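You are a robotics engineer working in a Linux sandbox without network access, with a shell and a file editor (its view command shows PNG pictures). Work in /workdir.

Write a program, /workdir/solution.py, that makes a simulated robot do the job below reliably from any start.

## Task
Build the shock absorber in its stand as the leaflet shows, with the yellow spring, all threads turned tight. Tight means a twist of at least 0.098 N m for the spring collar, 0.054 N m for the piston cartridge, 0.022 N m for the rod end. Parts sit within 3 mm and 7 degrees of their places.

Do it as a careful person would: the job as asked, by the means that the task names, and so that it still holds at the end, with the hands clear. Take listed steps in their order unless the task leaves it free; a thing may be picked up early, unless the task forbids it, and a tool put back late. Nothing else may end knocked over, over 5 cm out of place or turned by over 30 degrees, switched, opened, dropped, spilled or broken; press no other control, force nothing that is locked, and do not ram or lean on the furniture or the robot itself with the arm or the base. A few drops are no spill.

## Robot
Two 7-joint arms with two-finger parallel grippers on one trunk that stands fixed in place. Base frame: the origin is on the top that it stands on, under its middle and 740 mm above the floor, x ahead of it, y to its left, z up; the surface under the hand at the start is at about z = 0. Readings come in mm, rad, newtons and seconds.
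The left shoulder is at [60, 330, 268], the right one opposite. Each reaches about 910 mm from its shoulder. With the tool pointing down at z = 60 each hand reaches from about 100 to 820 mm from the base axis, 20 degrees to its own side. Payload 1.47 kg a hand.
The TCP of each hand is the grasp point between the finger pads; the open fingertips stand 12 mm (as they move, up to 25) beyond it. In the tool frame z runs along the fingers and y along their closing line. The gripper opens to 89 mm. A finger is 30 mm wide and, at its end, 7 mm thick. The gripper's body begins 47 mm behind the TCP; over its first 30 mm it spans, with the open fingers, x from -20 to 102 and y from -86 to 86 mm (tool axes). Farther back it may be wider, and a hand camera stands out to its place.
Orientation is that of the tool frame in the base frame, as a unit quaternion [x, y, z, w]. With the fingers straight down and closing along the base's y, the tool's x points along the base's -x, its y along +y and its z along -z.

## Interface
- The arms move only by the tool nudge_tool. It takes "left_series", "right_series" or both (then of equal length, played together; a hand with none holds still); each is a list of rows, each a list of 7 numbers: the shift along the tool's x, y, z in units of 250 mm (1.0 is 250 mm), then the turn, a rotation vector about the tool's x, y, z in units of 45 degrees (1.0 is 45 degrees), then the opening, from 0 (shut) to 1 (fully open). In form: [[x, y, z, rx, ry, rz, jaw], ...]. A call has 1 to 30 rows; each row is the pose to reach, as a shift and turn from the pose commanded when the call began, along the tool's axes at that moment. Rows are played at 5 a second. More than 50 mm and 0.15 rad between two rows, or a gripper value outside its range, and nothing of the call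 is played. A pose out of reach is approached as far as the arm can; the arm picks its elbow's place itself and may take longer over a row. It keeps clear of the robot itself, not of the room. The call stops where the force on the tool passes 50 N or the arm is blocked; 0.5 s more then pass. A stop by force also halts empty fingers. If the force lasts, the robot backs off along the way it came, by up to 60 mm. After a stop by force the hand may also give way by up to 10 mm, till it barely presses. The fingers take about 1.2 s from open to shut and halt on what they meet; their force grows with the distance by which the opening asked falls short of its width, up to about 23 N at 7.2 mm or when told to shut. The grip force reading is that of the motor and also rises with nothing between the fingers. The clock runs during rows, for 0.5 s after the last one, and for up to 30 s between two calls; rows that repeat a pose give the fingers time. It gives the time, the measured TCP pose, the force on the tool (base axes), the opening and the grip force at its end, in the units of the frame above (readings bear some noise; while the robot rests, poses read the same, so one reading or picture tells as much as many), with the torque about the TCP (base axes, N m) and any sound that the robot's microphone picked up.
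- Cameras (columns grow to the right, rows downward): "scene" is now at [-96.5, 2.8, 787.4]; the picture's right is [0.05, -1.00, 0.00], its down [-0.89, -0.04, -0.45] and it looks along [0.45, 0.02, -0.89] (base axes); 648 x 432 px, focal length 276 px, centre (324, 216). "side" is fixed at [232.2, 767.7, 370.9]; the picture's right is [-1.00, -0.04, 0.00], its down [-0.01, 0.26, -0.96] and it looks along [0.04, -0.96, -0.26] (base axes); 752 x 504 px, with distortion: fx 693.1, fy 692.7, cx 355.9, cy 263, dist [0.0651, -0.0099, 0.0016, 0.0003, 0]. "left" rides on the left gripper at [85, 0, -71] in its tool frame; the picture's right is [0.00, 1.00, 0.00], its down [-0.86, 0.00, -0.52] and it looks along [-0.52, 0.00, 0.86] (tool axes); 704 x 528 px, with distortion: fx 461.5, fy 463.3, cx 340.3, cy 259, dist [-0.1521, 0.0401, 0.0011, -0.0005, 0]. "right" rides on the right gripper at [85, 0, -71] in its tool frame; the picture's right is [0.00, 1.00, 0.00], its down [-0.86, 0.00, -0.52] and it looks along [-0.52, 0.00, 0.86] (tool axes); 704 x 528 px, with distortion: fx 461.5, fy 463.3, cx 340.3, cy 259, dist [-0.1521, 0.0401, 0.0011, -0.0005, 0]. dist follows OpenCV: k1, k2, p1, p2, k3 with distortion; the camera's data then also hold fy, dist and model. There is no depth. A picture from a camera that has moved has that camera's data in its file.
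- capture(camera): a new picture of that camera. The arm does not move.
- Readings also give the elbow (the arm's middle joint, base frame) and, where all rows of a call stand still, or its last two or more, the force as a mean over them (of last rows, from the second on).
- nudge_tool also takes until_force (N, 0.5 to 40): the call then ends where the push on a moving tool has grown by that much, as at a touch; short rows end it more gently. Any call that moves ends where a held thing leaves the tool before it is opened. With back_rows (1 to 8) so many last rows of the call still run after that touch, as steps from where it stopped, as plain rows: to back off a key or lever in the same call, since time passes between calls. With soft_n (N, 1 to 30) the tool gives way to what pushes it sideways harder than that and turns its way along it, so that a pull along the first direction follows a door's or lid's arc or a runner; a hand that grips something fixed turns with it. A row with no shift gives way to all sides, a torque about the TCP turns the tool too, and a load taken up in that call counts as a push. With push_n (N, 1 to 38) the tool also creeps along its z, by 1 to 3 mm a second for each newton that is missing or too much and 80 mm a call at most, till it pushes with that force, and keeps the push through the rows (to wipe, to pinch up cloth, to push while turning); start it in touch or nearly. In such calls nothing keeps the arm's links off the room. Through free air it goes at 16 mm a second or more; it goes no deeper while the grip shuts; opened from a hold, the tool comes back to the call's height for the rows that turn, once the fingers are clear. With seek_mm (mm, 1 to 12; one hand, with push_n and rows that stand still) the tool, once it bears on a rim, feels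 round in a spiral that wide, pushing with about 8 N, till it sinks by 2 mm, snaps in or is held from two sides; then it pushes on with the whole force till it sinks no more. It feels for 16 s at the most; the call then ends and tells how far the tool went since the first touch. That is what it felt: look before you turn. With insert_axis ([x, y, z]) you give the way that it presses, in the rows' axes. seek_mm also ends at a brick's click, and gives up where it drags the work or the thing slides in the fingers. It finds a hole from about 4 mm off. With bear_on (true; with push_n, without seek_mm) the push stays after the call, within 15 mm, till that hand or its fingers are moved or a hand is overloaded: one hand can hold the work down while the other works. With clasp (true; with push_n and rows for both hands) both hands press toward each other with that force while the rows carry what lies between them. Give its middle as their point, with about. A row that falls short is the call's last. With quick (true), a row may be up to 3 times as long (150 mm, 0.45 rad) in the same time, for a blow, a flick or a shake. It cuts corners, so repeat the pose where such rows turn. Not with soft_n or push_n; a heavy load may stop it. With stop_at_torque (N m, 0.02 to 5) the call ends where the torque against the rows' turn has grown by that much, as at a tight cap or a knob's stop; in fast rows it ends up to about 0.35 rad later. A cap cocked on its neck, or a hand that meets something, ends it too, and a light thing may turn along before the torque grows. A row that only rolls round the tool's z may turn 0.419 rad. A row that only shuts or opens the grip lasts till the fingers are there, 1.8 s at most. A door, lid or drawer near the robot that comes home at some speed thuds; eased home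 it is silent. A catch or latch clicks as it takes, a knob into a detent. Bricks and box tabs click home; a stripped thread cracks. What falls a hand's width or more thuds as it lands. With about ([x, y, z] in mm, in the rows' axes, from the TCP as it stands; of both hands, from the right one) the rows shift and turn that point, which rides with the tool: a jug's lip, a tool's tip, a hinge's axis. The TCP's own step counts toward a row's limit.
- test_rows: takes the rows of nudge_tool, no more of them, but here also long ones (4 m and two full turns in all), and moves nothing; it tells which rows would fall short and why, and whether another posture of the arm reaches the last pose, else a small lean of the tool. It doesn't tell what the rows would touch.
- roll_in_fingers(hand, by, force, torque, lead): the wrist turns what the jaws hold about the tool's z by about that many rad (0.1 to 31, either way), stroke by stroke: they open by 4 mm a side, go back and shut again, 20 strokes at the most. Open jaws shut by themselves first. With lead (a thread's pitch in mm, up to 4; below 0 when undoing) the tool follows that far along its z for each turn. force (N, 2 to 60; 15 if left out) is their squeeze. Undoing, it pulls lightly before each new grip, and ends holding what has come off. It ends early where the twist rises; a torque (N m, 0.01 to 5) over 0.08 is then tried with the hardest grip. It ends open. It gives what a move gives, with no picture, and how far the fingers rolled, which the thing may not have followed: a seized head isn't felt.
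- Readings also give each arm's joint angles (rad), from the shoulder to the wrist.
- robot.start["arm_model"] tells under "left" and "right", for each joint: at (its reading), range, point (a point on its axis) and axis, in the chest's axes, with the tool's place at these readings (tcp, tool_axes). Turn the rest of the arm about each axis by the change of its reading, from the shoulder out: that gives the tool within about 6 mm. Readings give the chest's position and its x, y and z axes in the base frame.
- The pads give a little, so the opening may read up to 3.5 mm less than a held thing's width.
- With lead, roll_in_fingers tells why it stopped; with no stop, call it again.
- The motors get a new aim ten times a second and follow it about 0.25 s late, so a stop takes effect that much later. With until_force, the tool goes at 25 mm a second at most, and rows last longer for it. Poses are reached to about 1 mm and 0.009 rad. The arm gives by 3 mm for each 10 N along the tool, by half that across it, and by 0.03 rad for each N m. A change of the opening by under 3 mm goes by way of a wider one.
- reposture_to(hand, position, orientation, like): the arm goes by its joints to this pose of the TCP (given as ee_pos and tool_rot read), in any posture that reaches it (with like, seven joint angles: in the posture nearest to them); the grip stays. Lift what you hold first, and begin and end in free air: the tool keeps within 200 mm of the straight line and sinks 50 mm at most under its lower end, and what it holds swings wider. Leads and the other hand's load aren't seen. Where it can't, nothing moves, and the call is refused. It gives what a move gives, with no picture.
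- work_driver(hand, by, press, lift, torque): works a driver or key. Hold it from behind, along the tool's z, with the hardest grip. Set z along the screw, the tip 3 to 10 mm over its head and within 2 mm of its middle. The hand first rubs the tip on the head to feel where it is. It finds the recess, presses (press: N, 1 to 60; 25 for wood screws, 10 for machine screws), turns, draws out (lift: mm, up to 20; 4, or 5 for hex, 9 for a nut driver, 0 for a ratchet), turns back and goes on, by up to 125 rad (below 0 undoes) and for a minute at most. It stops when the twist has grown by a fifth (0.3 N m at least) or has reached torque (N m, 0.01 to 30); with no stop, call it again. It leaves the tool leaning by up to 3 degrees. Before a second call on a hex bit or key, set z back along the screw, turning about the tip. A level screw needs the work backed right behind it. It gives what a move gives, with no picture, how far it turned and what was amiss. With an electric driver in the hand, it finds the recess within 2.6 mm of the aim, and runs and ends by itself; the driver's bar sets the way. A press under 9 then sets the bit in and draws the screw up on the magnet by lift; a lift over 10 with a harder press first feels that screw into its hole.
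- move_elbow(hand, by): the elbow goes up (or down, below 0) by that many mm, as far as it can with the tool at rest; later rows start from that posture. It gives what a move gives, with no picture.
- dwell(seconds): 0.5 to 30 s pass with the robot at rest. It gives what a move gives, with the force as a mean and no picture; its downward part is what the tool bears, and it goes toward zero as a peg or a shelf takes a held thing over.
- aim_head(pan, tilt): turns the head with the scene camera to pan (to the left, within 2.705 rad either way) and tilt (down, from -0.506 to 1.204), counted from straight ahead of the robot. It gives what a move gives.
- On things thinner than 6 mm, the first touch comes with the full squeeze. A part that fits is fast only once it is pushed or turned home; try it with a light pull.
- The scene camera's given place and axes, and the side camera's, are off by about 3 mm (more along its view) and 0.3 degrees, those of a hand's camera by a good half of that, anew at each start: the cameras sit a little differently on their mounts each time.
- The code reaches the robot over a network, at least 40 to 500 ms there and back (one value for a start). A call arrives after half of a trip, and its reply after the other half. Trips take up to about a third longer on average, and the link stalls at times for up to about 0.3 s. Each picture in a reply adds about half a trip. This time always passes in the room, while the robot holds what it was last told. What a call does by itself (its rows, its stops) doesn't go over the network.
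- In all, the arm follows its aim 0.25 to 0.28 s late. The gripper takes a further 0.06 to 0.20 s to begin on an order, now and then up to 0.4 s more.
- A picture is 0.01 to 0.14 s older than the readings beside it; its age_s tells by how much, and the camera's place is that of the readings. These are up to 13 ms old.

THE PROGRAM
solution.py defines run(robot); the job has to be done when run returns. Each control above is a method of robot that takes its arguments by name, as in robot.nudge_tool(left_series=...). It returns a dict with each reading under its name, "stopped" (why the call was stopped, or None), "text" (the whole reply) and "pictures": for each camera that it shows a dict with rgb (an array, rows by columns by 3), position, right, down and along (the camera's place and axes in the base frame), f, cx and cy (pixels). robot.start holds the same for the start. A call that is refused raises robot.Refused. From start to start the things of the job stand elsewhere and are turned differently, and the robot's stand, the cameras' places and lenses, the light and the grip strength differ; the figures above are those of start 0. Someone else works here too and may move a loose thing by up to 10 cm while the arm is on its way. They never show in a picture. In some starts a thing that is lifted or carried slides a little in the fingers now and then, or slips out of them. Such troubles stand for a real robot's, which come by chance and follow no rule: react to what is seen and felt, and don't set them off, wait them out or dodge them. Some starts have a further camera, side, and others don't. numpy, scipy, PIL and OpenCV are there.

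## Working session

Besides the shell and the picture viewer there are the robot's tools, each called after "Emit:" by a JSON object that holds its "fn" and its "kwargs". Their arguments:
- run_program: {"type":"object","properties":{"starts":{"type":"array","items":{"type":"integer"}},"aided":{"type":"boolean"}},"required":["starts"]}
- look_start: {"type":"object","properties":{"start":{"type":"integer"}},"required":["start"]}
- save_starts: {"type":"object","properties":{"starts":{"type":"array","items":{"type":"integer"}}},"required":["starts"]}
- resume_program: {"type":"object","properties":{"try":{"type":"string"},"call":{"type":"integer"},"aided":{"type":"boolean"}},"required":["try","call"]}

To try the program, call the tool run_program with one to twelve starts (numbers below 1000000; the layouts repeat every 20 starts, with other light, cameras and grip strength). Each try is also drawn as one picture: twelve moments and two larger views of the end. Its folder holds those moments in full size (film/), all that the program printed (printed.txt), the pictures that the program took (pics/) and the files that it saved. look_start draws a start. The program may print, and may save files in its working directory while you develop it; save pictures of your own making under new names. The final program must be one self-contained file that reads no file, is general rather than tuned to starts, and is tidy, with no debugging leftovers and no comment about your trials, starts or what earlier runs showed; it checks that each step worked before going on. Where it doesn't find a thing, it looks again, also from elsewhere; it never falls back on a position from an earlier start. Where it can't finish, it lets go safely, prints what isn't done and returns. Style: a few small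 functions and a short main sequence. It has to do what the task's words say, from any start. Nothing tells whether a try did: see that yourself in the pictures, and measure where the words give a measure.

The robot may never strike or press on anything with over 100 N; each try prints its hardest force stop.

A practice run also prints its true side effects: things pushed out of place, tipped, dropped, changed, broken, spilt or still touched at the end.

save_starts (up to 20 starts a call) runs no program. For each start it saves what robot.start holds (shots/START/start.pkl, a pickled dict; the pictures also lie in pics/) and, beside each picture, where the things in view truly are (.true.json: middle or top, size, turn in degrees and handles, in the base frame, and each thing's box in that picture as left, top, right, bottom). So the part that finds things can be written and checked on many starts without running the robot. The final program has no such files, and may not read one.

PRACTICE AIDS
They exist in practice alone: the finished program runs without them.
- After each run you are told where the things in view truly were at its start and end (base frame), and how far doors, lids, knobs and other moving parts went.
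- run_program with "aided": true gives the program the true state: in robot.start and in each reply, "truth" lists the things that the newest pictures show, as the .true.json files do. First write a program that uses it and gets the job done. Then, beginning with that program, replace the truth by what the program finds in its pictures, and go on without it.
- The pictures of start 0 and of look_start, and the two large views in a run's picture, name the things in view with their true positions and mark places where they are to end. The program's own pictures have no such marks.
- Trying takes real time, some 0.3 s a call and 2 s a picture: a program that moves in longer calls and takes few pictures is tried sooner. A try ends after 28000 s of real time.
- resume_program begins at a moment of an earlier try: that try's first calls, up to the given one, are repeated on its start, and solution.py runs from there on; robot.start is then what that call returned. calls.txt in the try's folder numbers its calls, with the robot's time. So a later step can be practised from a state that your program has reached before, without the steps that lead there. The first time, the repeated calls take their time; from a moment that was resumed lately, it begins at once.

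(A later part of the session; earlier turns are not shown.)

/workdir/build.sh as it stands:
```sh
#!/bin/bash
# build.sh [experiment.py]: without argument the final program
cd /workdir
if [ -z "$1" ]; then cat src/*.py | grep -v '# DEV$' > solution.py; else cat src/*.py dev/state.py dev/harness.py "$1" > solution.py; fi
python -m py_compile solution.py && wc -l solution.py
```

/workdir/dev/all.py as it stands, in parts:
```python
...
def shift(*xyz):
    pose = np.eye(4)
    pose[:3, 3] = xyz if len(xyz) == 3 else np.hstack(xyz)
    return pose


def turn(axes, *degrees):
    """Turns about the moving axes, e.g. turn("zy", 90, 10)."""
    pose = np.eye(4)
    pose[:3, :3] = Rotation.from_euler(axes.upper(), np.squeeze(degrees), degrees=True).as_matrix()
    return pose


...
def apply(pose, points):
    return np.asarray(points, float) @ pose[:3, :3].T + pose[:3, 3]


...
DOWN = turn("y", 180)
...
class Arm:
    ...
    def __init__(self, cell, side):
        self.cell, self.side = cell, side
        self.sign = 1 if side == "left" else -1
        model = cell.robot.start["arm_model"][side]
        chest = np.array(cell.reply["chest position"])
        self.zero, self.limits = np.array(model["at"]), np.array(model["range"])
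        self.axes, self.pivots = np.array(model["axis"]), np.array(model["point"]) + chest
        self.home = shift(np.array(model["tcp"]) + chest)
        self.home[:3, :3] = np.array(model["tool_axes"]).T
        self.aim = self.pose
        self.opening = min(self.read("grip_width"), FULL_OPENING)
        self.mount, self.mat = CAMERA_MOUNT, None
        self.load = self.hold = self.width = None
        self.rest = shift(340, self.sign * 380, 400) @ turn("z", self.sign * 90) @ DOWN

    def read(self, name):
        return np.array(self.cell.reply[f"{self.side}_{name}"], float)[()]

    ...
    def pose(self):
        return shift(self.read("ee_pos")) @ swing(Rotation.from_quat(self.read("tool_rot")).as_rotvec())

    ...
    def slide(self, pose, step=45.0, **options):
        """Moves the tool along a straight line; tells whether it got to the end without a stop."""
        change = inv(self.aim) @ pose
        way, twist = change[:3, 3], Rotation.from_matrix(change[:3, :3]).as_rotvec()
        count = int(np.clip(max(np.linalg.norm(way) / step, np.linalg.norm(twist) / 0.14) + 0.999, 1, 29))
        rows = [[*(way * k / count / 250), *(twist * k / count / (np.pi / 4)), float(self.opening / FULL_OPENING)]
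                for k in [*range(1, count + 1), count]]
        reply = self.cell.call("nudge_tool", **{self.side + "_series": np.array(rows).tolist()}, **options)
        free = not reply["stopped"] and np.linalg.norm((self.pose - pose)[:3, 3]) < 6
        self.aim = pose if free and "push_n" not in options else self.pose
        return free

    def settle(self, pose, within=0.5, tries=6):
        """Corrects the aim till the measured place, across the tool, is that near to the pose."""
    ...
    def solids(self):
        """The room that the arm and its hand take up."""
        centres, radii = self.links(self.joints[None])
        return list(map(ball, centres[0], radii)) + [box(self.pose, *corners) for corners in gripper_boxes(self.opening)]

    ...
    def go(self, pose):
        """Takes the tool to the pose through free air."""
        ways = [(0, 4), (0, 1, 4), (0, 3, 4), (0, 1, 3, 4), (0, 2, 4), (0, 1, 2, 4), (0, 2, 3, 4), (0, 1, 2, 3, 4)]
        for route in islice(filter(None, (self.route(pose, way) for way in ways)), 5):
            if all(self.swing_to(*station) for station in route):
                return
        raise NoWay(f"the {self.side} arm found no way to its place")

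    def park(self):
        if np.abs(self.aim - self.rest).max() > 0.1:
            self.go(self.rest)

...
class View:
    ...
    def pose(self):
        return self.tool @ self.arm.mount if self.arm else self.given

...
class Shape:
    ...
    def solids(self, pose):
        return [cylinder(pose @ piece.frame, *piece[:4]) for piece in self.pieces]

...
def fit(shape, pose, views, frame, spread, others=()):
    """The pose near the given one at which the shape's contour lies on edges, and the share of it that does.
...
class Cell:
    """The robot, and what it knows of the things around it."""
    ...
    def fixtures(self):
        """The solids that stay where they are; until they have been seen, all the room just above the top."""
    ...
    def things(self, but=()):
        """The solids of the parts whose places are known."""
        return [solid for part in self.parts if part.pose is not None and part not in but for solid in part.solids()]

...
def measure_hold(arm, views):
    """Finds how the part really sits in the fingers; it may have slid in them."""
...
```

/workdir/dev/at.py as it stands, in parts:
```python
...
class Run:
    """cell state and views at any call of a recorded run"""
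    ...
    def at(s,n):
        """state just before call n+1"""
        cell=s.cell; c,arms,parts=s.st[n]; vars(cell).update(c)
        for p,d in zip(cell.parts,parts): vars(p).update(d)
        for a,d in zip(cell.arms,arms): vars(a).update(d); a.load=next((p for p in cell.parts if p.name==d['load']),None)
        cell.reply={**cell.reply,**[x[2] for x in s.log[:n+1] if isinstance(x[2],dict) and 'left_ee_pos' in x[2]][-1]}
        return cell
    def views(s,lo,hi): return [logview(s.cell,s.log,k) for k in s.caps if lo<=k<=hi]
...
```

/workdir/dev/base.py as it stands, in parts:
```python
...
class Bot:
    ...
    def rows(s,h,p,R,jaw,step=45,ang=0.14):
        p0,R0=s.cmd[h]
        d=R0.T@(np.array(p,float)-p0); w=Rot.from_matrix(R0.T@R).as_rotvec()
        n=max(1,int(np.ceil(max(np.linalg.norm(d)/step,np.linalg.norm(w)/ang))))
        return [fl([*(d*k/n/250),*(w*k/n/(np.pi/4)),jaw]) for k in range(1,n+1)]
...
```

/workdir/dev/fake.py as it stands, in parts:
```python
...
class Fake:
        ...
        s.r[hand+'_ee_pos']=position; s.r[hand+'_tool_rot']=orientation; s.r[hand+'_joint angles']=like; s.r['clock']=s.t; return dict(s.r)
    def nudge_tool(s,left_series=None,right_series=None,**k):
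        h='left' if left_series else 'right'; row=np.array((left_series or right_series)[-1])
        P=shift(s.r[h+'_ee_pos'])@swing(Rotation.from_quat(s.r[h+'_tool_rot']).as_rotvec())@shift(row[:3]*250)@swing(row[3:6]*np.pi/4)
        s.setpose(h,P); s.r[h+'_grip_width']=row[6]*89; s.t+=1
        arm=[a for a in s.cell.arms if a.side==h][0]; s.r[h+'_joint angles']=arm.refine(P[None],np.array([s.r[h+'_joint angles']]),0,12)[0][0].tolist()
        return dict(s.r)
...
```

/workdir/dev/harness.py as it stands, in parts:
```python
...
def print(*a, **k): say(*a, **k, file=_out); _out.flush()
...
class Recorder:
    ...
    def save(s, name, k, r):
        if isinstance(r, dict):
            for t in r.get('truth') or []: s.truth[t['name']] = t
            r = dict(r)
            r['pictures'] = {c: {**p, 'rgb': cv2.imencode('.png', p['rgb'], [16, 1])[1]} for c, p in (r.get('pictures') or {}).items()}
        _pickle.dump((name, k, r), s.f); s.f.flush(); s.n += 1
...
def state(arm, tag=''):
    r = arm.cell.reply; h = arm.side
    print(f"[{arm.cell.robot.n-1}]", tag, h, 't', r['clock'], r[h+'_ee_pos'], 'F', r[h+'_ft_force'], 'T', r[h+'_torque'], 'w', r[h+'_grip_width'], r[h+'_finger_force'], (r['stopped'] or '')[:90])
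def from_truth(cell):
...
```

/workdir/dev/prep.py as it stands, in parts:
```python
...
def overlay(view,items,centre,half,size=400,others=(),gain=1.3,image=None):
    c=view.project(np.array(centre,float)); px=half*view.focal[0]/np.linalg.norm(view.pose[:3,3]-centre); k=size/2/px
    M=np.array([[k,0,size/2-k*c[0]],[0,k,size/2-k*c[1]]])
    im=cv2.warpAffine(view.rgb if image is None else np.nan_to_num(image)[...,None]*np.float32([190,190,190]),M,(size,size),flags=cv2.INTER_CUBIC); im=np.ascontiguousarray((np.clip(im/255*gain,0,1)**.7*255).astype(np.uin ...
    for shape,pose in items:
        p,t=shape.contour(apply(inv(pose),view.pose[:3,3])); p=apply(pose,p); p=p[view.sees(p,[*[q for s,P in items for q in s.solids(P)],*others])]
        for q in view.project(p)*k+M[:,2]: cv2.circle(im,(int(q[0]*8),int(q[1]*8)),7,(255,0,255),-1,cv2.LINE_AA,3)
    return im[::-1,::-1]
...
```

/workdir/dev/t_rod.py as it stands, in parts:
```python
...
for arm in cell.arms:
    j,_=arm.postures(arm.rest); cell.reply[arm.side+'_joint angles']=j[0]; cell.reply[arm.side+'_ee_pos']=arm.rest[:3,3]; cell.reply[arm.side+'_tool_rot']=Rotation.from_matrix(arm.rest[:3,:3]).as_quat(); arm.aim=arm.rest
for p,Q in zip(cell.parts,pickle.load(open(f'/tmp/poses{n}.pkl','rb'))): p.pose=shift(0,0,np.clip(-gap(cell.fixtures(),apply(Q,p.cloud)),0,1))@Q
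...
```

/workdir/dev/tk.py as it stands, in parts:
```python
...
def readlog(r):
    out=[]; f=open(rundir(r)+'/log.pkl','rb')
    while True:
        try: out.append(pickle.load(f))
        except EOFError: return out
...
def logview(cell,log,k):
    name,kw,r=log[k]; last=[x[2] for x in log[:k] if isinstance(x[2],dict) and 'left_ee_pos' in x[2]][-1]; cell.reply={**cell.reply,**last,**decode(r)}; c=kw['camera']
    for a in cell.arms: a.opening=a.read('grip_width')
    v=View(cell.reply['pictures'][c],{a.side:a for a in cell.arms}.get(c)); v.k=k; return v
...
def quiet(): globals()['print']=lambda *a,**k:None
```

```bash
cd /workdir && for s in 0 1 9; do echo "##### $s"; awk '/===== rod end/{p=1} /===== straighten/{p=0} p' runs/023_start$s/out.txt | sed 's/stopped in row.*/STOP/; s/ T \[[^]]*\]//' | cut -c1-170 ; done
```

```text
##### 0
===== rod end 464 986.2
close rod end [(1.64, [390.7, 168.0, -0.0], 0)] [0.94, 0.86] TRUE [391, 168, 13] tilt 0 yaw 89
approach rod end left pitch 0 lean 0 in tool [ 0.   0.  36.5] 14.5 0.18
last look 0.68 0.92 [ 0.11 -0.13  0.  ]
[485] closed left t 1022.0 [390.9, 168.3, 35.7] F [0.2, 1.1, 0.0] w 14.7 22.8 
hold rod end 3 [0.39, 0.34, 0.37, 0.35] [-0.34  0.07 -1.67] [ 0.48  1.26 -0.52]
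axis [0.26, 0.5, 0.53] [ 0.24  0.2  19.99] [ -1.32  -6.58 139.38]
[502] above left t 1052.4 [287.3, -92.7, 177.6] F [0.2, 0.1, -0.6] w 14.7 23.1 
[  0.27  -0.16 142.83]
[503] entered left t 1054.5 [289.2, -92.2, 175.1] F [-0.6, 0.3, 2.1] w 14.7 22.5 STOP
[  2.13   0.2  140.28]
hold rod end 3 [0.4, 0.26, 0.39, 0.41] [-0.11  0.08  0.06] [ 0.68  0.45 -0.79]
axis [0.22, 0.5, 0.53] [ 0.46  0.48 19.93] [ -0.84  -8.45 139.19]
[522] above left t 1082.2 [287.7, -95.1, 176.9] F [0.7, 0.9, 0.0] w 14.7 22.5 
[  0.04   0.25 142.31]
[523] entered left t 1084.0 [289.0, -95.6, 174.8] F [0.3, 0.3, 1.0] w 14.7 22.6 STOP
[  1.31  -0.4  140.24]
hold rod end 3 [0.43, 0.3, 0.44, 0.41] [-0.05 -0.   -0.07] [-0.12  0.4   0.82]
axis [0.2, 0.52, 0.53] [ 0.07  0.49 20.11] [ -0.98  -8.62 139.35]
[542] above left t 1111.5 [288.2, -94.9, 177.1] F [0.3, 1.2, -0.4] w 14.7 22.9 
[  0.73   0.43 142.38]
[543] entered left t 1113.4 [288.3, -95.8, 174.9] F [0.0, 0.8, 1.3] w 14.7 22.7 STOP
[  0.82  -0.64 140.26]
hold rod end 3 [0.44, 0.33, 0.43, 0.41] [-0.14  0.01 -0.01] [0.21 0.6  0.46]
axis [0.22, 0.57, 0.56] [ 0.19  0.67 19.94] [ -0.84  -8.52 139.18]
[562] above left t 1142.8 [287.0, -95.4, 176.7] F [0.0, 0.4, 0.4] w 14.7 22.9 
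[ -0.57   0.12 142.23]
[563] entered left t 1144.6 [287.0, -96.3, 174.7] F [-0.1, 1.1, 1.2] w 14.7 22.7 STOP
[ -0.59  -0.93 140.3 ]
hold rod end 3 [0.4, 0.33, 0.42, 0.36] [ 0.03 -0.01 -0.01] [ 0.01 -0.11  0.46]
axis [0.22, 0.57, 0.58] [ 0.11  0.62 20.07] [ -0.99  -8.76 139.29]
[576] above left t 1165.2 [287.1, -95.6, 176.7] F [0.0, 0.1, 0.8] w 14.7 22.8 
[ -0.3    0.22 142.12]
[577] entered left t 1167.2 [286.5, -94.7, 174.4] F [0.0, 0.6, 1.3] w 14.7 23.0 STOP
[ -0.92   0.94 139.76]
Trying again: the rod end does not go on.
===== rod end 588 1192.2
close rod end [(1.63, [258.1, 73.6, 8.9], 0)] [1.07, 0.64, 0.21] TRUE [258, 74, 22] tilt 0 yaw 75
approach rod end left pitch 0 lean 0 in tool [ 0.  0. 32.] 14.5 0.0
last look 0.78 0.74 [ 0.16  0.11 -0.  ]
[607] closed left t 1225.5 [258.0, 73.5, 40.3] F [-0.1, -0.1, 0.2] w 14.9 23.1 
hold rod end 3 [0.3, 0.26, 0.32, 0.26] [ 0.08 -0.02  0.96] [ 0.16  0.79 -1.24]
axis [0.23, 0.53, 0.54] [ 0.2   0.69 20.17] [ -0.83  -8.94 139.38]
[629] above left t 1260.0 [288.2, -95.1, 174.0] F [-0.4, -0.7, 0.4] w 14.4 22.4 
[ -0.21   0.43 141.9 ]
[630] entered left t 1261.8 [287.5, -95.8, 172.1] F [0.1, -0.2, 0.4] w 14.4 22.9 STOP
[ -0.93  -0.43 140.07]
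hold rod end 3 [0.35, 0.24, 0.36, 0.23] [-0.03 -0.12 -0.04] [-0.48  0.69 -0.77]
axis [0.23, 0.58, 0.58] [ 0.07  0.38 20.01] [ -1.04  -9.22 139.22]
[647] above left t 1288.6 [288.1, -95.5, 174.0] F [-0.7, 0.2, 0.0] w 14.4 22.9 
[  0.01   0.15 142.11]
[648] entered left t 1290.6 [288.3, -95.1, 171.1] F [0.1, -0.7, -1.4] w 14.9 23.4 STOP
[  0.18   0.31 139.18]
hold rod end 3 [0.34, 0.3, 0.34, 0.29] [-0.27  0.02 -0.14] [-0.11  0.22  1.04]
axis [0.24, 0.37, 0.55] [-0.18  0.58 20.13] [  1.85  -9.85 139.26]
[667] above left t 1318.6 [291.8, -96.0, 174.9] F [0.2, 0.0, -0.1] w 14.9 22.4 
[  0.47   0.91 143.11]
[668] entered left t 1321.0 [291.2, -97.1, 169.2] F [-0.7, -0.6, 1.2] w 14.9 22.8 STOP
[ -0.04  -0.94 137.52]
[669] upright left t 1323.4 [289.2, -83.9, 169.6] F [-1.2, -0.6, 0.0] w 14.9 23.4 
[669] low left t 1323.4 [289.2, -83.9, 169.6] F [-1.2, -0.6, 0.0] w 14.9 23.4 
[  0.2    0.01 137.4 ] 137.0
[670] low left t 1325.1 [289.7, -83.9, 169.6] F [-0.3, -0.2, 0.9] w 14.9 22.9 STOP
[  0.7   -0.05 137.4 ] 137.0
[671] rolled left t 1384.1 [288.2, -83.9, 169.3] F [0.2, 0.0, 1.0] w 22.6 0.0 
['fingers rolled: 16.232', 'strokes: 6']
[674] rolled left t 1456.6 [288.2, -83.2, 169.2] F [-0.4, -1.1, -1.0] w 22.6 0.0 
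['fingers rolled: 19.024', 'strokes: 7']
[676] rolled left t 1482.0 [288.3, -82.2, 168.0] F [0.4, -0.7, 0.7] w 22.9 0.0 the twist at the wrist rose to the torque asked for
['fingers rolled: 2.356', 'strokes: 3', 'stopped: the twist at the wrist rose to the torque asked for']
[678] rolled left t 1494.3 [289.5, -83.6, 167.9] F [-0.9, 0.4, 0.3] w 20.3 0.1 the twist at the wrist rose to the torque asked for
['fingers rolled: 0.035', 'strokes: 2', 'stopped: the twist at the wrist rose to the torque asked for']
axis [0.45, 0.46, 0.46] [-0.14 -0.02 19.83] [  0.1   -0.4  139.43]
inspect rod end 3 [(0.62, 132.4), (0.59, 132.4), (0.46, 132.3), (0.35, 132.6)] [ -0.02   0.02 132.39] TRUE [289, -84, 145] tilt 0 yaw -126
##### 1
===== rod end 555 1098.0
close rod end [(1.54, [386.0, -280.0, 8.9], 0)] [0.36, 0.17] TRUE [386, -280, 22] tilt 0 yaw 77
approach rod end right pitch 0 lean 0 in tool [ 0.   0.  26.7] 10.6 0.27
last look 0.66 0.87 [-0.16  0.08 -0.  ]
[575] closed right t 1131.7 [386.2, -280.4, 36.0] F [-0.2, -0.1, -0.2] w 10.8 28.2 
hold rod end 3 [0.31, 0.25, 0.3, 0.25] [-1.08  0.03  0.87] [ 0.21  0.51 -0.2 ]
axis [0.43, 0.48, 0.48] [-0.03 -0.11 19.9 ] [ -0.54  -4.29 139.42]
[598] above right t 1169.0 [288.2, -139.4, 170.3] F [0.1, 0.5, -0.6] w 10.8 27.9 
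[ -0.12   0.67 142.51]
[599] entered right t 1171.2 [288.5, -139.4, 163.2] F [-0.2, 0.5, -0.1] w 10.8 27.6 
[  0.11   0.38 135.42]
[604] upright right t 1176.7 [289.3, -134.4, 163.6] F [0.0, -0.1, -0.6] w 10.8 27.7 
[604] low right t 1176.7 [289.3, -134.4, 163.6] F [0.0, -0.1, -0.6] w 10.8 27.7 
[  0.32   0.45 135.62] 137.0
[605] low right t 1178.2 [288.6, -134.3, 163.2] F [0.0, 0.5, 1.9] w 10.8 27.8 
[ -0.34   0.51 135.21] 137.0
[606] rolled right t 1237.6 [288.9, -135.8, 161.0] F [0.6, -0.1, 0.7] w 17.5 0.3 
['fingers rolled: 16.93', 'strokes: 6']
[608] rolled right t 1298.1 [288.3, -135.4, 158.8] F [0.0, -0.1, -1.0] w 16.8 0.1 
['fingers rolled: 15.708', 'strokes: 6']
[610] rolled right t 1345.5 [290.1, -134.3, 157.8] F [0.1, 0.7, -0.2] w 17.6 0.0 the twist at the wrist rose to the torque asked for
['fingers rolled: 5.533', 'strokes: 4', 'stopped: the twist at the wrist rose to the torque asked for']
[614] rolled right t 1360.3 [289.9, -133.7, 158.2] F [1.1, 0.2, 1.0] w 17.0 0.2 the twist at the wrist rose to the torque asked for
['fingers rolled: 0.035', 'strokes: 2', 'stopped: the twist at the wrist rose to the torque asked for']
axis [0.26, 0.44, 0.46] [ 0.07  0.37 20.03] [ -1.02  -6.11 139.45]
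inspect rod end 3 [(0.55, 132.3), (0.55, 132.3), (0.46, 132.4), (0.32, 132.2)] [  0.24   0.15 132.28] TRUE [288, -140, 145] tilt 3 yaw -114
##### 9
===== rod end 610 1219.0
close rod end [(1.47, [211.6, 91.7, -0.4], 0)] [1.47, 0.87, 0.48] TRUE [211, 92, 13] tilt 0 yaw 66
approach rod end left pitch 0 lean 0 in tool [ 0.  -0.  36.5] 14.5 0.18
last look 0.78 0.84 [-0.37  0.22  0.  ]
[629] closed left t 1256.5 [211.4, 91.5, 36.9] F [-0.4, -0.9, 0.4] w 15.2 28.4 
Trying again: the right arm found no way to its place.
===== rod end 654 1307.1
close rod end [(1.66, [259.0, 26.4, 9.0], 0)] [1.02, 0.73, 0.1] TRUE [259, 27, 22] tilt 0 yaw -106
approach rod end left pitch 0 lean 0 in tool [ 0. -0. 32.] 14.5 0.0
last look 0.8 0.84 [-0.06 -0.18 -0.  ]
[671] closed left t 1334.0 [258.8, 26.4, 41.1] F [0.3, -0.1, 0.1] w 15.1 27.4 
Trying again: the right arm found no way to its place.
===== rod end 697 1387.8
close rod end [(1.65, [258.8, 26.0, 9.3], 0)] [1.08, 1.01, 0.78] TRUE [259, 26, 22] tilt 0 yaw 75
approach rod end left pitch 0 lean 0 in tool [ 0.  0. 32.] 14.5 0.0
last look 0.78 1.0 [ 0.07  0.16 -0.  ]
[716] closed left t 1420.7 [258.5, 25.7, 41.1] F [-0.6, 0.0, 0.0] w 14.8 27.8 
Trying again: the right arm found no way to its place.
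===== rod end 742 1471.4
close rod end [(1.63, [258.7, 25.5, 9.0], 0)] [1.1, 0.76] TRUE [259, 25, 22] tilt 0 yaw 75
approach rod end left pitch 0 lean 0 in tool [ 0.   0.  26.7] 10.6 0.27
last look 0.7 0.89 [ 0.15 -0.14 -0.  ]
[763] closed left t 1504.5 [258.9, 25.2, 35.2] F [0.6, -0.5, 0.3] w 10.7 27.7 
hold rod end 3 [0.57, 0.59, 0.58, 0.51] [-0.8   0.08  0.32] [0.23 0.29 0.48]
axis [0.51, 0.52, 0.26] [ 0.16  0.28 20.04] [  0.64   5.34 139.53]
[783] above left t 1541.6 [289.6, -126.4, 169.4] F [-0.4, -0.4, -0.2] w 10.7 27.7 
[ -0.16  -0.26 142.94]
[784] entered left t 1543.9 [289.9, -125.9, 162.4] F [0.1, -0.1, -1.1] w 10.7 28.1 
[  0.13   0.5  135.97]
[785] upright left t 1545.6 [289.2, -132.5, 163.0] F [-0.5, 0.0, 0.7] w 10.7 28.2 
[785] low left t 1545.6 [289.2, -132.5, 163.0] F [-0.5, 0.0, 0.7] w 10.7 28.2 
[  0.19   0.21 136.4 ] 137.0
[786] low left t 1547.0 [289.2, -132.7, 163.0] F [0.9, 0.1, 1.7] w 10.7 27.1 STOP
[  0.15  -0.03 136.41] 137.0
[787] rolled left t 1609.4 [289.7, -132.9, 160.1] F [-0.3, -0.7, -0.7] w 18.2 0.1 
['fingers rolled: 21.118', 'strokes: 7']
[790] rolled left t 1671.4 [290.2, -131.7, 158.8] F [0.6, 0.3, -0.4] w 17.7 0.1 
['fingers rolled: 16.406', 'strokes: 6']
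[793] rolled left t 1694.0 [289.4, -134.3, 158.4] F [0.0, 0.0, -0.4] w 17.7 0.1 the twist at the wrist rose to the torque asked for
['fingers rolled: 0.367', 'strokes: 2', 'stopped: the twist at the wrist rose to the torque asked for']
[794] rolled left t 1705.1 [289.7, -134.2, 158.2] F [0.3, -0.9, 0.8] w 16.8 0.1 the twist at the wrist rose to the torque asked for
['fingers rolled: 0.035', 'strokes: 2', 'stopped: the twist at the wrist rose to the torque asked for']
axis [0.28, 0.45, 0.46] [ 0.19  0.17 19.96] [ -0.75  -7.34 139.32]
inspect rod end 3 [(0.64, 132.5), (0.57, 132.6), (0.4, 132.6), (0.35, 132.6)] [  0.01  -0.29 132.5 ] TRUE [288, -142, 145] tilt 4 yaw -91
```

```bash
cd /workdir/dev && cat at.py | head -40; cat > t_moves.py <<'E'
from tk import *
import builtins
log=readlog(sys.argv[1]); lo,hi=int(sys.argv[2]),int(sys.argv[3])
last=None
for k,(n,kw,r) in enumerate(log):
    if isinstance(r,dict) and 'left_ee_pos' in r:
        if lo<=k<=hi:
            if n=='nudge_tool':
                side='left' if 'left_series' in kw else 'right'; rows=np.array(kw[side+'_series'])
                R=Rotation.from_quat(last[side+'_tool_rot']).as_matrix()
                builtins.print(k,side,len(rows),'cmd',R@rows[-1,:3]*250,'got',np.subtract(r[side+'_ee_pos'],last[side+'_ee_pos']),'dq',np.int32(np.round(1000*np.subtract(r[side+'_joint angles'],last[side+'_joint angles']))),'Fz',r[side+'_ft_force'][2],'STOP' if r['stopped'] else '')
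            else: builtins.print(k,n,kw.get('hand',''),np.round(kw.get('position',[])), r[kw['hand']+'_joint angles'] if 'hand' in kw else '')
        last=r
    elif lo<=k<=hi: builtins.print(k,n,kw.get('hand',kw.get('camera')),np.round(kw.get('position',[])),np.round(kw.get('like',[]),2),r if isinstance(r,str) else '')
E
python t_moves.py 023_start0 488 545
```

```text
from prep import *
def states(run):
    f=open(rundir(run)+'/states.pkl','rb'); out={}
    while True:
        try: n,s=pickle.load(f); out[n]=s
        except EOFError: return out
class Run:
    """cell state and views at any call of a recorded run"""
    def __init__(s,run):
        s.log=readlog(run); s.st=states(run); s.cell=logcell(s.log); s.caps=[k for k,x in enumerate(s.log) if x[0]=='capture']
        s.out=open(rundir(run)+'/out.txt').read().splitlines()
        s.steps=[(l[6:].rsplit(' ',2)[0],int(l.split()[-2])) for l in s.out if l.startswith('=====') and 'straighten' not in l]
    def at(s,n):
        """state just before call n+1"""
        cell=s.cell; c,arms,parts=s.st[n]; vars(cell).update(c)
        for p,d in zip(cell.parts,parts): vars(p).update(d)
        for a,d in zip(cell.arms,arms): vars(a).update(d); a.load=next((p for p in cell.parts if p.name==d['load']),None)
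        cell.reply={**cell.reply,**[x[2] for x in s.log[:n+1] if isinstance(x[2],dict) and 'left_ee_pos' in x[2]][-1]}
        return cell
    def views(s,lo,hi): return [logview(s.cell,s.log,k) for k in s.caps if lo<=k<=hi]
    def span(s,name,i=0):
        j=[j for j,(n,k) in enumerate(s.steps) if n==name][i]; return s.steps[j][1],(s.steps[j+1][1] if j+1<len(s.steps) else len(s.log)-2)
    def truth(s,n): return logtruth(s.log,n+1)
488 reposture_to left [289. -93. 188.] [1.025, 0.112, 0.061, 2.018, -0.04, 1.061, -2.039]
489 left 2 cmd [ 0. -0.  0.] got [-1.5 -0.9 -0.2] dq [ 1  0  2 -2  0  0  4] Fz -0.1 
490 right 2 cmd [0. 0. 0.] got [0. 0. 0.] dq [0 0 0 0 0 0 0] Fz -0.4 
491 reposture_to right [ 340. -380.  400.] [-0.127, -0.611, -0.031, 2.089, -0.017, 1.665, -0.648]
492 reposture_to right [356. -90. 206.] [0.466, 0.211, 0.016, 1.878, 0.297, 1.669, 0.415]
493 right 2 cmd [-0. -0.  0.] got [-0.2  1.1 -0.1] dq [ 2  2  1 -2  0  0  2] Fz 0.1 
494 capture right [] [] 
495 reposture_to right [ 321. -210.  226.] [-0.065, -0.543, -0.002, 2.632, 0.654, 1.354, 1.005]
496 right 2 cmd [0. 0. 0.] got [ 0.   0.1 -0.2] dq [ 2  5 -1 -4 -1  4 -5] Fz 0.0 
497 capture right [] [] 
498 capture left [] [] 
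499 reposture_to right [ 340. -380.  400.] [-0.093, -0.609, -0.056, 2.086, -0.028, 1.669, -1.714]
500 left 2 cmd [-1.8  -0.63 -0.05] got [-1.7 -0.1  0.7] dq [ 13  -9   5  10 -40  -9  31] Fz 0.4 
501 left 5 cmd [  0.17   0.59 -10.62] got [ -0.5   0.6 -12.1] dq [ -1  12   2  23  -4 -33   4] Fz -0.8 
502 left 2 cmd [ 0.66 -0.02  0.54] got [ 1.1 -0.1  1.1] dq [-2  0  0 -3  0  2 -2] Fz -0.6 
503 left 8 cmd [ 0.11  0.35 -6.49] got [ 1.9  0.5 -2.5] dq [-4  4  0  3  0 -7 -2] Fz 2.1 STOP
504 left 2 cmd [-0.16 -0.68 11.98] got [-1.7 -0.1 11.8] dq [ -1 -16   3 -17   4  33  -1] Fz 0.0 
505 right 2 cmd [0. 0. 0.] got [0. 0. 0.] dq [0 0 0 0 0 0 0] Fz 0.2 
506 reposture_to right [ 340. -380.  400.] [-0.11, -0.613, -0.04, 2.091, -0.026, 1.663, -0.646]
507 reposture_to right [356. -90. 206.] [0.463, 0.209, 0.024, 1.878, 0.298, 1.67, 0.424]
508 right 2 cmd [-0.  0.  0.] got [ 0.3 -0.4 -0.4] dq [-2  0 -1  0  0 -1 -2] Fz -1.3 
509 capture right [] [] 
510 reposture_to right [ 320. -210.  227.] [-0.065, -0.541, -0.005, 2.63, 0.654, 1.36, 1.0]
511 right 2 cmd [ 0. -0. -0.] got [0.3 0.4 0.2] dq [ 2  3  0 -3 -1  1  0] Fz 0.2 
512 capture right [] [] 
513 capture left [] [] 
514 reposture_to right [ 340. -380.  400.] [-0.077, -0.613, -0.063, 2.087, -0.035, 1.667, -1.703]
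515 left 3 cmd [-1.56 -3.1  -0.43] got [-1.1 -4.   0.8] dq [  8  33   5 -49 -19  49  10] Fz -0.8 
516 left 5 cmd [ 0.09  0.74 -9.57] got [  0.5   1.4 -10.7] dq [ -1   9   2  21  -2 -30   2] Fz 0.2 
517 left 2 cmd [ 0.48 -0.19  0.05] got [0.  0.  0.2] dq [0 0 0 0 0 0 0] Fz 0.8 
518 left 2 cmd [ 0.48 -0.18 -0.09] got [ 0.8 -1.1 -0.4] dq [-2  5  0 -6  0  2  0] Fz 0.4 
519 left 2 cmd [-0.08  0.58  0.2 ] got [-1.1  1.   0.1] dq [ 0 -5  0  6  0 -2  0] Fz 0.1 
520 left 2 cmd [ 0.69 -0.11  0.12] got [ 0.1 -1.2  0. ] dq [ 2  3  0 -4  0  2  2] Fz 0.1 
521 left 2 cmd [0.62 0.72 0.12] got [1.1 1.3 0.1] dq [-2 -1  0  2  0 -2 -4] Fz -0.6 
522 left 2 cmd [-0.15 -0.19  0.05] got [-0.1 -0.1 -0.1] dq [0 0 0 0 0 0 0] Fz 0.0 
523 left 8 cmd [ 0.06  0.5  -6.48] got [ 1.3 -0.5 -2.1] dq [-2  7  0 -2 -2 -3  0] Fz 1.0 STOP
524 left 2 cmd [-0.13 -0.9  11.97] got [-0.4 -0.4 12.3] dq [ -2 -14   4 -17   4  31  -3] Fz 0.6 
525 right 2 cmd [0. 0. 0.] got [0. 0. 0.] dq [0 0 0 0 0 0 0] Fz -1.3 
526 reposture_to right [ 340. -380.  400.] [-0.106, -0.613, -0.045, 2.089, -0.024, 1.667, -0.639]
527 reposture_to right [357. -92. 207.] [0.457, 0.213, 0.023, 1.874, 0.293, 1.676, 0.417]
528 right 2 cmd [-0. -0.  0.] got [ 0.2 -0.5  0.3] dq [ 0 -2  0  2  0 -2 -2] Fz 0.8 
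529 capture right [] [] 
530 reposture_to right [ 321. -213.  227.] [-0.077, -0.543, -0.002, 2.627, 0.649, 1.365, 0.998]
531 right 2 cmd [ 0. -0.  0.] got [0.9 0.5 0.1] dq [ 4  5  0 -4 -1  0 -1] Fz 0.4 
532 capture right [] [] 
533 capture left [] [] 
534 reposture_to right [ 340. -380.  400.] [-0.091, -0.613, -0.054, 2.091, -0.03, 1.665, -1.712]
535 left 2 cmd [-1.47  0.28  0.01] got [-2.3  0.  -0.1] dq [  4 -11   1  15  -2 -15  17] Fz 0.8 
536 left 5 cmd [ 0.09  0.71 -9.61] got [ 0.8  1.1 -9.6] dq [ -4   9   0  18  -3 -27   2] Fz -0.6 
537 left 2 cmd [ 0.34 -0.34  0.05] got [0.  0.  0.1] dq [0 0 0 0 0 0 0] Fz 0.9 
538 left 2 cmd [ 0.34 -0.34 -0.02] got [0. 0. 0.] dq [0 0 0 0 0 0 0] Fz 0.0 
539 left 2 cmd [ 0.34 -0.34 -0.02] got [-0.2 -1.1 -0.1] dq [ 0  2  0 -4  0  2  0] Fz -0.4 
540 left 2 cmd [0.48 0.43 0.05] got [1.5 1.1 0.1] dq [-1  0  0  2  0 -2 -2] Fz 0.1 
541 left 2 cmd [-0.57 -0.34 -0.02] got [-1.3 -0.2 -0.1] dq [ 1 -2  0  2  0  0  2] Fz 1.4 
542 left 2 cmd [ 0.34 -0.2   0.05] got [1.2 0.3 0. ] dq [-1  2  0 -2  0  0 -2] Fz -0.4 
543 left 8 cmd [ 0.06  0.47 -6.48] got [ 0.1 -0.9 -2.2] dq [-2  5  2 -2 -2 -3  2] Fz 1.3 STOP
544 left 2 cmd [-0.11 -0.91 11.96] got [-0.8 -0.4 11.9] dq [  0 -12   4 -21   4  35  -4] Fz 0.9 
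545 right 2 cmd [0. 0. 0.] got [0. 0. 0.] dq [0 0 0 0 0 0 0] Fz 0.4 
```

```bash
cd /workdir && python - <<'E'
import glob,re,numpy as np
for f in sorted(glob.glob('runs/02[23]_*/out.txt')):
    L=open(f).read().splitlines()
    for i,l in enumerate(L):
        if l.startswith('hold'):
            m=re.findall(r'\[([^\]]*)\]',l); d=np.array(m[-2].split(),float); r=np.array(m[-1].split(),float)
            nxt=[x for x in L[i+1:i+8] if 'entered' in x or 'closed' in x or x.startswith('hold')][:1]
            if np.linalg.norm(d)>1.3 or np.linalg.norm(r)>3: print(f[5:-8],l[5:],'|',nxt and (nxt[0][:14]+(' STOP' if 'stopped' in nxt[0] else '')))
E
echo; grep -h -A1 "entered" runs/02[23]_*/out.txt | grep -v '^--' | paste - - | awk '{print ($0 ~ /stopped/) ? "STOP":"free"}' | sort | uniq -c
for f in runs/02[23]_*/out.txt; do awk -v f=$f '/=====/{n=$2" "$3} /entered/{st=($0~/stopped/); getline; if (st) print substr(f,6,11), n, $0}' $f; done
```

```text
022_start0 shock body 0.5129375641817725 [-0.14 -0.01 -1.41] [ 0.08 -0.41  0.55] | [125] entered 
022_start0 bump stop 0.43842394856421485 [-0.98 -0.01 -1.19] [ 0.03  2.44 -0.  ] | [416] entered 
022_start0 yellow spring 0.318539023942281 [ 1.9   0.09 -1.68] [-0.05 -1.13  0.  ] | [476] entered 
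022_start12 piston cartridge 0.5027576612161285 [0.04 0.39 1.91] [0.32 0.33 0.  ] | [270] entered 
022_start7 yellow spring 0.3358331008025739 [ 2.15 -0.03 -1.61] [ 0.16 -0.63  0.  ] | [376] entered 
022_start9 piston cartridge 0.49616068640578287 [ 1.33 -0.28 -0.21] [-0.12  0.13 -0.  ] | [266] entered 
022_start9 yellow spring 0.3240035206150209 [-1.89  0.03 -2.28] [0.42 0.55 0.  ] | [391] entered 
023_start0 piston cartridge 3 [0.5, 0.29, 0.5, 0.49] [-0.3   0.06  1.3 ] [0.12 0.57 0.  ] | [253] entered 
023_start0 bump stop 3 [0.54, 0.37, 0.64, 0.64] [-1.21  0.04 -2.04] [-0.05  3.2  -0.  ] | [319] entered 
023_start0 rod end 3 [0.39, 0.34, 0.37, 0.35] [-0.34  0.07 -1.67] [ 0.48  1.26 -0.52] | [503] entered  STOP
023_start1 bump stop 3 [0.33, 0.31, 0.41, 0.39] [-2.44 -0.06  0.96] [ 0.1   3.16 -0.  ] | [325] entered 
023_start1 rod end 3 [0.31, 0.25, 0.3, 0.25] [-1.08  0.03  0.87] [ 0.21  0.51 -0.2 ] | [599] entered 
023_start10 piston cartridge 3 [0.53, 0.48, 0.53, 0.44] [0.19 0.22 3.96] [0.15 0.15 0.  ] | [312] entered 
023_start10 bump stop 3 [0.46, 0.31, 0.51, 0.56] [-2.4   0.03 -2.35] [ 0.01  5.33 -0.  ] | [398] entered 
023_start10 yellow spring 3 [0.49, 0.47, 0.45, 0.48] [-0.12  0.02 -1.59] [-0.04 -3.71  0.  ] | hold yellow sp
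023_start10 spring cup 1 [0.66, 0.58, 0.71, 0.67] [-0.06  0.08  1.28] [-0.3  -3.44 -0.  ] | [535] entered 
023_start10 rod end 3 [0.35, 0.38, 0.39, 0.24] [ 4.16 -0.   -0.27] [ 0.03 -4.01 -0.03] | hold rod end 3
023_start14 bump stop 3 [0.35, 0.26, 0.38, 0.36] [-3.43  0.03  2.19] [-0.18  2.82 -0.  ] | [305] entered  STOP
023_start3 spring collar 3 [0.45, 0.4, 0.46, 0.46] [ 1.85  0.02 -2.51] [-0.11  0.27 -0.  ] | [188] entered 
023_start9 bump stop 3 [0.43, 0.27, 0.59, 0.46] [-1.5  -0.08 -0.7 ] [ 0.13  4.02 -0.  ] | [336] entered 
023_start9 spring cup 3 [0.39, 0.38, 0.42, 0.41] [-1.15 -0.07 -0.7 ] [0.35 3.84 0.  ] | [594] entered 

     15 STOP
     69 free
022_start0/ piston cartridge [ 0.66 -1.24 89.12] 76.0
023_start0/ shock body [-0.07 -0.57 27.75]
023_start0/ rod end [  2.13   0.2  140.28]
023_start0/ rod end [  1.31  -0.4  140.24]
023_start0/ rod end [  0.82  -0.64 140.26]
023_start0/ rod end [ -0.59  -0.93 140.3 ]
023_start0/ rod end [ -0.92   0.94 139.76]
023_start0/ rod end [ -0.93  -0.43 140.07]
023_start0/ rod end [  0.18   0.31 139.18]
023_start0/ rod end [ -0.04  -0.94 137.52]
023_start1/ yellow spring [  0.36  -0.26 101.4 ]
023_start1/ yellow spring [  0.69  -1.15 102.03]
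023_start1/ spring cup [  0.25   0.47 139.05]
023_start14 bump stop [ -0.1    0.02 137.38]
023_start4/ rod end [ -0.06  -0.59 136.74]
```

```bash
cd /workdir/dev && python t_moves.py 023_start14 283 312 | grep -n capture; cat > t_hold.py <<'E'
from at import *
import builtins
R=Run(sys.argv[1]); k=int(sys.argv[2])   # k = last capture of the line-up
vs=R.views(k-6,k); cell=R.at(k); arm=next(a for a in cell.arms if a.load); part=arm.load
before=part.pose.copy(); measure_hold(arm,vs); after=part.pose
c=apply(before,part.cloud[part.cloud[:,2]<14]).mean(0); o=cell.solids(arm)
save('m.png',[overlay(v,it,c,22,380,o) for it in ([],[(part,before)],[(part,after)]) for v in vs],len(vs))
E

```

```text
9:291 capture right [] [] 
13:295 capture right [] [] 
14:296 capture left [] [] 
```

```bash
cd /workdir/dev && OMP_NUM_THREADS=1 python t_hold.py 023_start14 296
```

```text
hold bump stop 3 [0.42, 0.47, 0.42, 0.41] [4.71 0.01 1.04] [ -0.04 -15.13   0.  ]
```

View /workdir/dev/m.png

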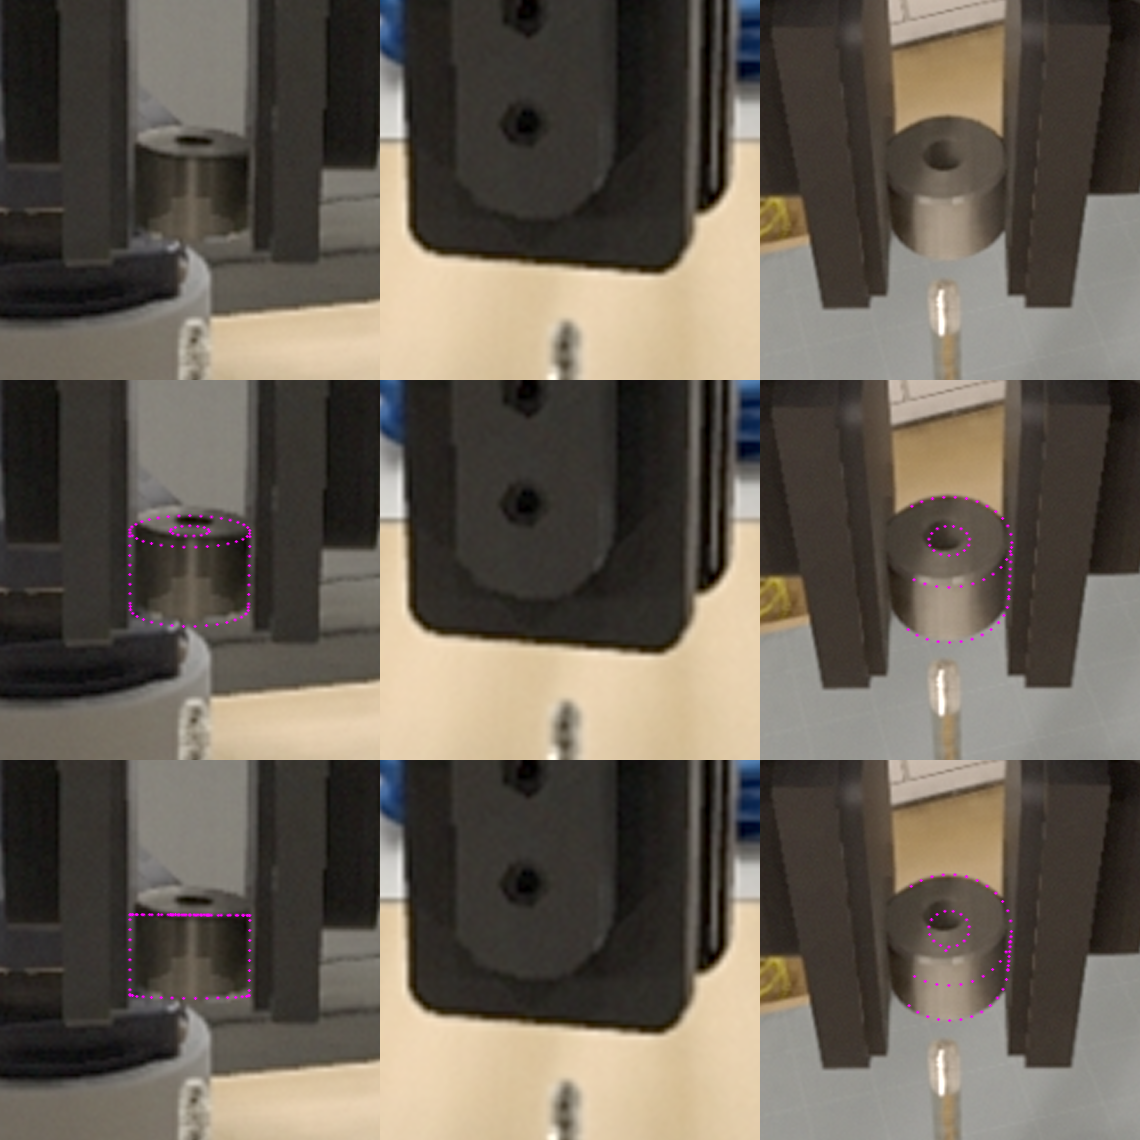

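```bash
cd /workdir/dev && cat > t_hold2.py <<'E'
from at import *
import builtins
P=builtins.print
quiet()
def lineups(R):
    for i,k in enumerate(R.caps):
        a=R.st[k][1] if k in R.st and R.st[k] else None
        if a is None: continue
        holder=[x for x in a if x['load']]
        if holder and R.log[k][1]['camera']==holder[0]['side']:
            ks=[k]
            for j in R.caps[:i][::-1][:2]:
                if R.log[j][1]['camera']!=holder[0]['side'] and any(x['load'] for x in R.st[j][1]): ks.insert(0,j)
                else: break
            yield ks
if __name__=='__main__':
  for run in sys.argv[1:]:
    R=Run(run)
    for ks in lineups(R):
        cell=R.at(ks[-1]); vs=[logview(cell,R.log,k) for k in ks]; cell=R.at(ks[-1]); arm=next(a for a in cell.arms if a.load); part=arm.load
        if part.name not in ('bump stop','spring cup','rod end'): continue
        frame=arm.pose@shift(0,0,20); o=cell.fixtures()+cell.things([part])
        s=''
        for v in vs+[None]:
            p,sh=fit(part,part.pose,[v] if v else vs,frame,[1.5,1,1.5,.5,2,2*(not part.round)],o)
            d=arm.pose[:3,:3].T@(p-part.pose)[:3,3]
            if v: w=arm.pose[:3,:3].T@(v.pose[:3,3]-frame[:3,3]); s+=f' | az{np.degrees(np.arctan2(w[1],w[0])):4.0f} y{d[1]:5.2f} {sh:.2f}'
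            else: s+=f' || {d} {sh:.2f}'
        P(run[4:],ks[-1],part.name,arm.side[0],s,flush=True)
E
export OMP_NUM_THREADS=1; (python t_hold2.py 023_start0 023_start1 023_start4 023_start9 > /tmp/a.txt &); python t_hold2.py 023_start10 023_start14 023_start16 022_start7 022_start12 022_start0; sleep 8; cat /tmp/a.txt
```

```text
start10 394 bump stop r  | az 105 y 0.00 0.00 | az 178 y 0.00 0.50 | az   0 y 0.19 0.52 || [-0.16  0.29 -2.78] 0.52
start10 526 spring cup r  | az   0 y 0.03 0.69 || [-0.16  0.03  0.14] 0.69
start10 667 rod end l  | az-135 y 0.13 0.37 | az 145 y 0.04 0.30 | az  -1 y-0.03 0.50 || [-0.12 -0.01  0.15] 0.35
start10 686 rod end r  | az 134 y 0.09 0.68 | az-167 y-0.60 0.49 | az   0 y 0.03 0.32 || [ 0.42  0.04 -0.33] 0.38
start14 296 bump stop l  | az-180 y 0.63 0.56 | az-105 y 0.00 0.00 | az  -1 y 0.29 0.49 || [ 0.5   0.38 -1.01] 0.49
start16 336 bump stop r  | az-134 y 0.00 0.00 | az 151 y-0.07 0.44 | az  -1 y-0.22 0.44 || [-0.3  -0.21 -0.4 ] 0.45
start7 303 bump stop l  | az 160 y-0.01 0.68 | az-124 y 0.00 0.00 | az  -1 y-0.13 0.58 || [ 0.19 -0.12 -0.39] 0.63
start7 656 spring cup r  | az-172 y-0.03 0.46 | az 131 y 0.20 0.53 | az   0 y 0.07 0.67 || [0.64 0.04 0.31] 0.54
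start7 721 rod end l  | az 160 y-0.07 0.61 | az-125 y 0.00 0.00 | az  -1 y-0.30 0.64 || [-0.12 -0.25 -0.16] 0.59
start12 326 bump stop l  | az-154 y 0.07 0.67 | az 131 y 0.00 0.00 | az   1 y 0.15 0.52 || [ 0.59  0.23 -0.76] 0.58
start0 406 bump stop r  | az  56 y 0.00 0.00 | az 122 y-0.30 0.51 | az  -0 y-0.03 0.47 || [-0.14 -0.06 -0.69] 0.39
start0 309 bump stop r  | az 150 y-0.18 0.52 | az-139 y 0.42 0.56 | az   0 y 0.11 0.61 || [ 0.06  0.02 -1.86] 0.56
start0 438 spring cup r  | az-180 y-0.21 0.49 | az 125 y-0.06 0.50 | az   0 y 0.16 0.56 || [-0.28  0.08 -0.37] 0.46
start0 498 rod end l  | az 178 y-0.12 0.48 | az-105 y-0.01 0.27 | az   0 y-0.13 0.44 || [ 0.19 -0.16 -1.54] 0.48
start0 513 rod end l  | az 178 y 0.13 0.42 | az-106 y 0.03 0.85 | az   0 y-0.05 0.45 || [-0.09  0.03  0.19] 0.48
start0 533 rod end l  | az 177 y 0.24 0.42 | az-107 y 0.02 0.93 | az   0 y 0.12 0.44 || [ 0.05  0.22 -0.16] 0.45
start0 553 rod end l  | az 178 y 0.01 0.44 | az-107 y-0.03 0.75 | az   0 y 0.04 0.43 || [ 0.16  0.04 -0.06] 0.46
start0 573 rod end l  | az 178 y-0.23 0.43 | az-107 y 0.06 0.87 | az   0 y 0.08 0.41 || [-0.09 -0.   -0.12] 0.45
start0 620 rod end l  | az 178 y 0.09 0.46 | az-105 y 0.00 0.00 | az   0 y-0.11 0.36 || [ 0.16 -0.04  0.97] 0.40
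start0 640 rod end l  | az 177 y-0.26 0.39 | az-107 y 0.00 0.00 | az   0 y-0.01 0.38 || [-0.05 -0.08 -0.01] 0.36
start0 658 rod end l  | az 176 y-0.23 0.42 | az-108 y 0.00 0.00 | az   0 y 0.01 0.36 || [-0.23 -0.06 -0.02] 0.38
start1 317 bump stop l  | az-104 y 0.00 0.00 | az-163 y 0.13 0.53 | az   1 y-0.15 0.47 || [ 0.33 -0.05 -0.74] 0.46
start1 520 spring cup l  | az   1 y-0.06 0.63 || [-0.25 -0.06  0.17] 0.63
start1 529 spring cup l  | az   1 y-0.02 0.61 || [-0.1  -0.02  0.  ] 0.61
start1 589 rod end r  | az-150 y-0.77 0.35 | az 136 y 0.00 0.00 | az   0 y-0.11 0.30 || [ 0.29 -0.47 -0.53] 0.26
start4 306 bump stop r  | az 149 y-0.19 0.59 | az  61 y 0.00 0.00 | az   1 y 0.13 0.57 || [-0.76  0.13 -0.71] 0.57
start4 473 spring cup l  | az-178 y 0.08 0.56 | az-105 y-0.00 0.43 | az   1 y-0.22 0.72 || [ 0.68 -0.13 -0.09] 0.58
start4 528 rod end l  | az   1 y-0.10 0.64 || [ 0.07 -0.1  -0.04] 0.64
start9 331 bump stop r  | az-179 y-0.12 0.48 | az  75 y 0.00 0.00 | az   1 y-0.16 0.52 || [ 0.04 -0.21 -0.91] 0.50
start9 584 spring cup r  | az-179 y-0.11 0.57 | az  60 y 0.04 0.58 | az   1 y-0.28 0.63 || [ 0.43 -0.21 -0.58] 0.51
start9 642 rod end l  | az-105 y 0.20 0.74 | az-179 y 0.65 0.48 | az   1 y 0.26 0.66 || [-0.52  0.3  -0.63] 0.51
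start9 685 rod end l  | az-104 y 0.05 0.66 | az-179 y 0.47 0.48 | az   1 y 0.30 0.63 || [-0.48  0.3   0.25] 0.53
start9 730 rod end l  | az-105 y 0.08 0.60 | az-180 y 0.26 0.42 | az   1 y 0.00 0.67 || [-0.23  0.05  0.19] 0.48
start9 778 rod end l  | az 150 y 0.29 0.25 | az  76 y 0.00 0.00 | az   1 y 0.02 0.67 || [-0.23  0.04 -0.24] 0.46
```

```bash
cd /workdir && cat > dev/x_desc.py <<'E'
def run(robot):
    robot = Recorder(robot); cell = Cell(robot)
    rng = np.random.default_rng(int(abs(cell.reply['left_ee_pos'][0]) * 10))
    res = []
    for arm in cell.arms: arm.park()
    for arm in cell.arms:
        for rep in range(2):
            base = shift(rng.uniform(220, 300), rng.uniform(-130, 20), 240) @ turn('z', -15 * arm.sign + rng.uniform(-40, 40)) @ DOWN
            try: arm.go(shift(0, 0, 12) @ base)
            except Trouble: continue
            for strat in ['settle', 'open', 'g0.5', 'g1'] * 2:
                goal = shift(*rng.uniform(-3, 3, 3)) @ base
                arm.slide(shift(0, 0, 12) @ goal, step=3, until_force=3)
                errs = []
                def err(): return (arm.pose - goal)[:2, 3]
                if strat == 'settle':
                    arm.slide(shift(0, 0, 2.5) @ goal, step=3, until_force=3); arm.settle(shift(0, 0, 2.5) @ goal, 0.3); errs.append(err())
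                    for _ in range(2): arm.slide(shift(0, 0, -2) @ arm.aim, step=1, until_force=3); errs.append(err())
                else:
                    g = 0 if strat == 'open' else float(strat[1:])
                    for k in range(7):
                        c = -g * errs[-1] if errs else np.zeros(2)
                        arm.slide(shift(*c, -2) @ arm.aim, step=1, until_force=3); errs.append(err())
                print(arm.side, strat, np.round(errs, 1).tolist()); res.append((arm.side, strat, base, np.array(errs)))
        arm.park()
    _pickle.dump(res, open('res.pkl', 'wb'))
E
./build.sh dev/x_desc.py
```

```text
1592 solution.py
```

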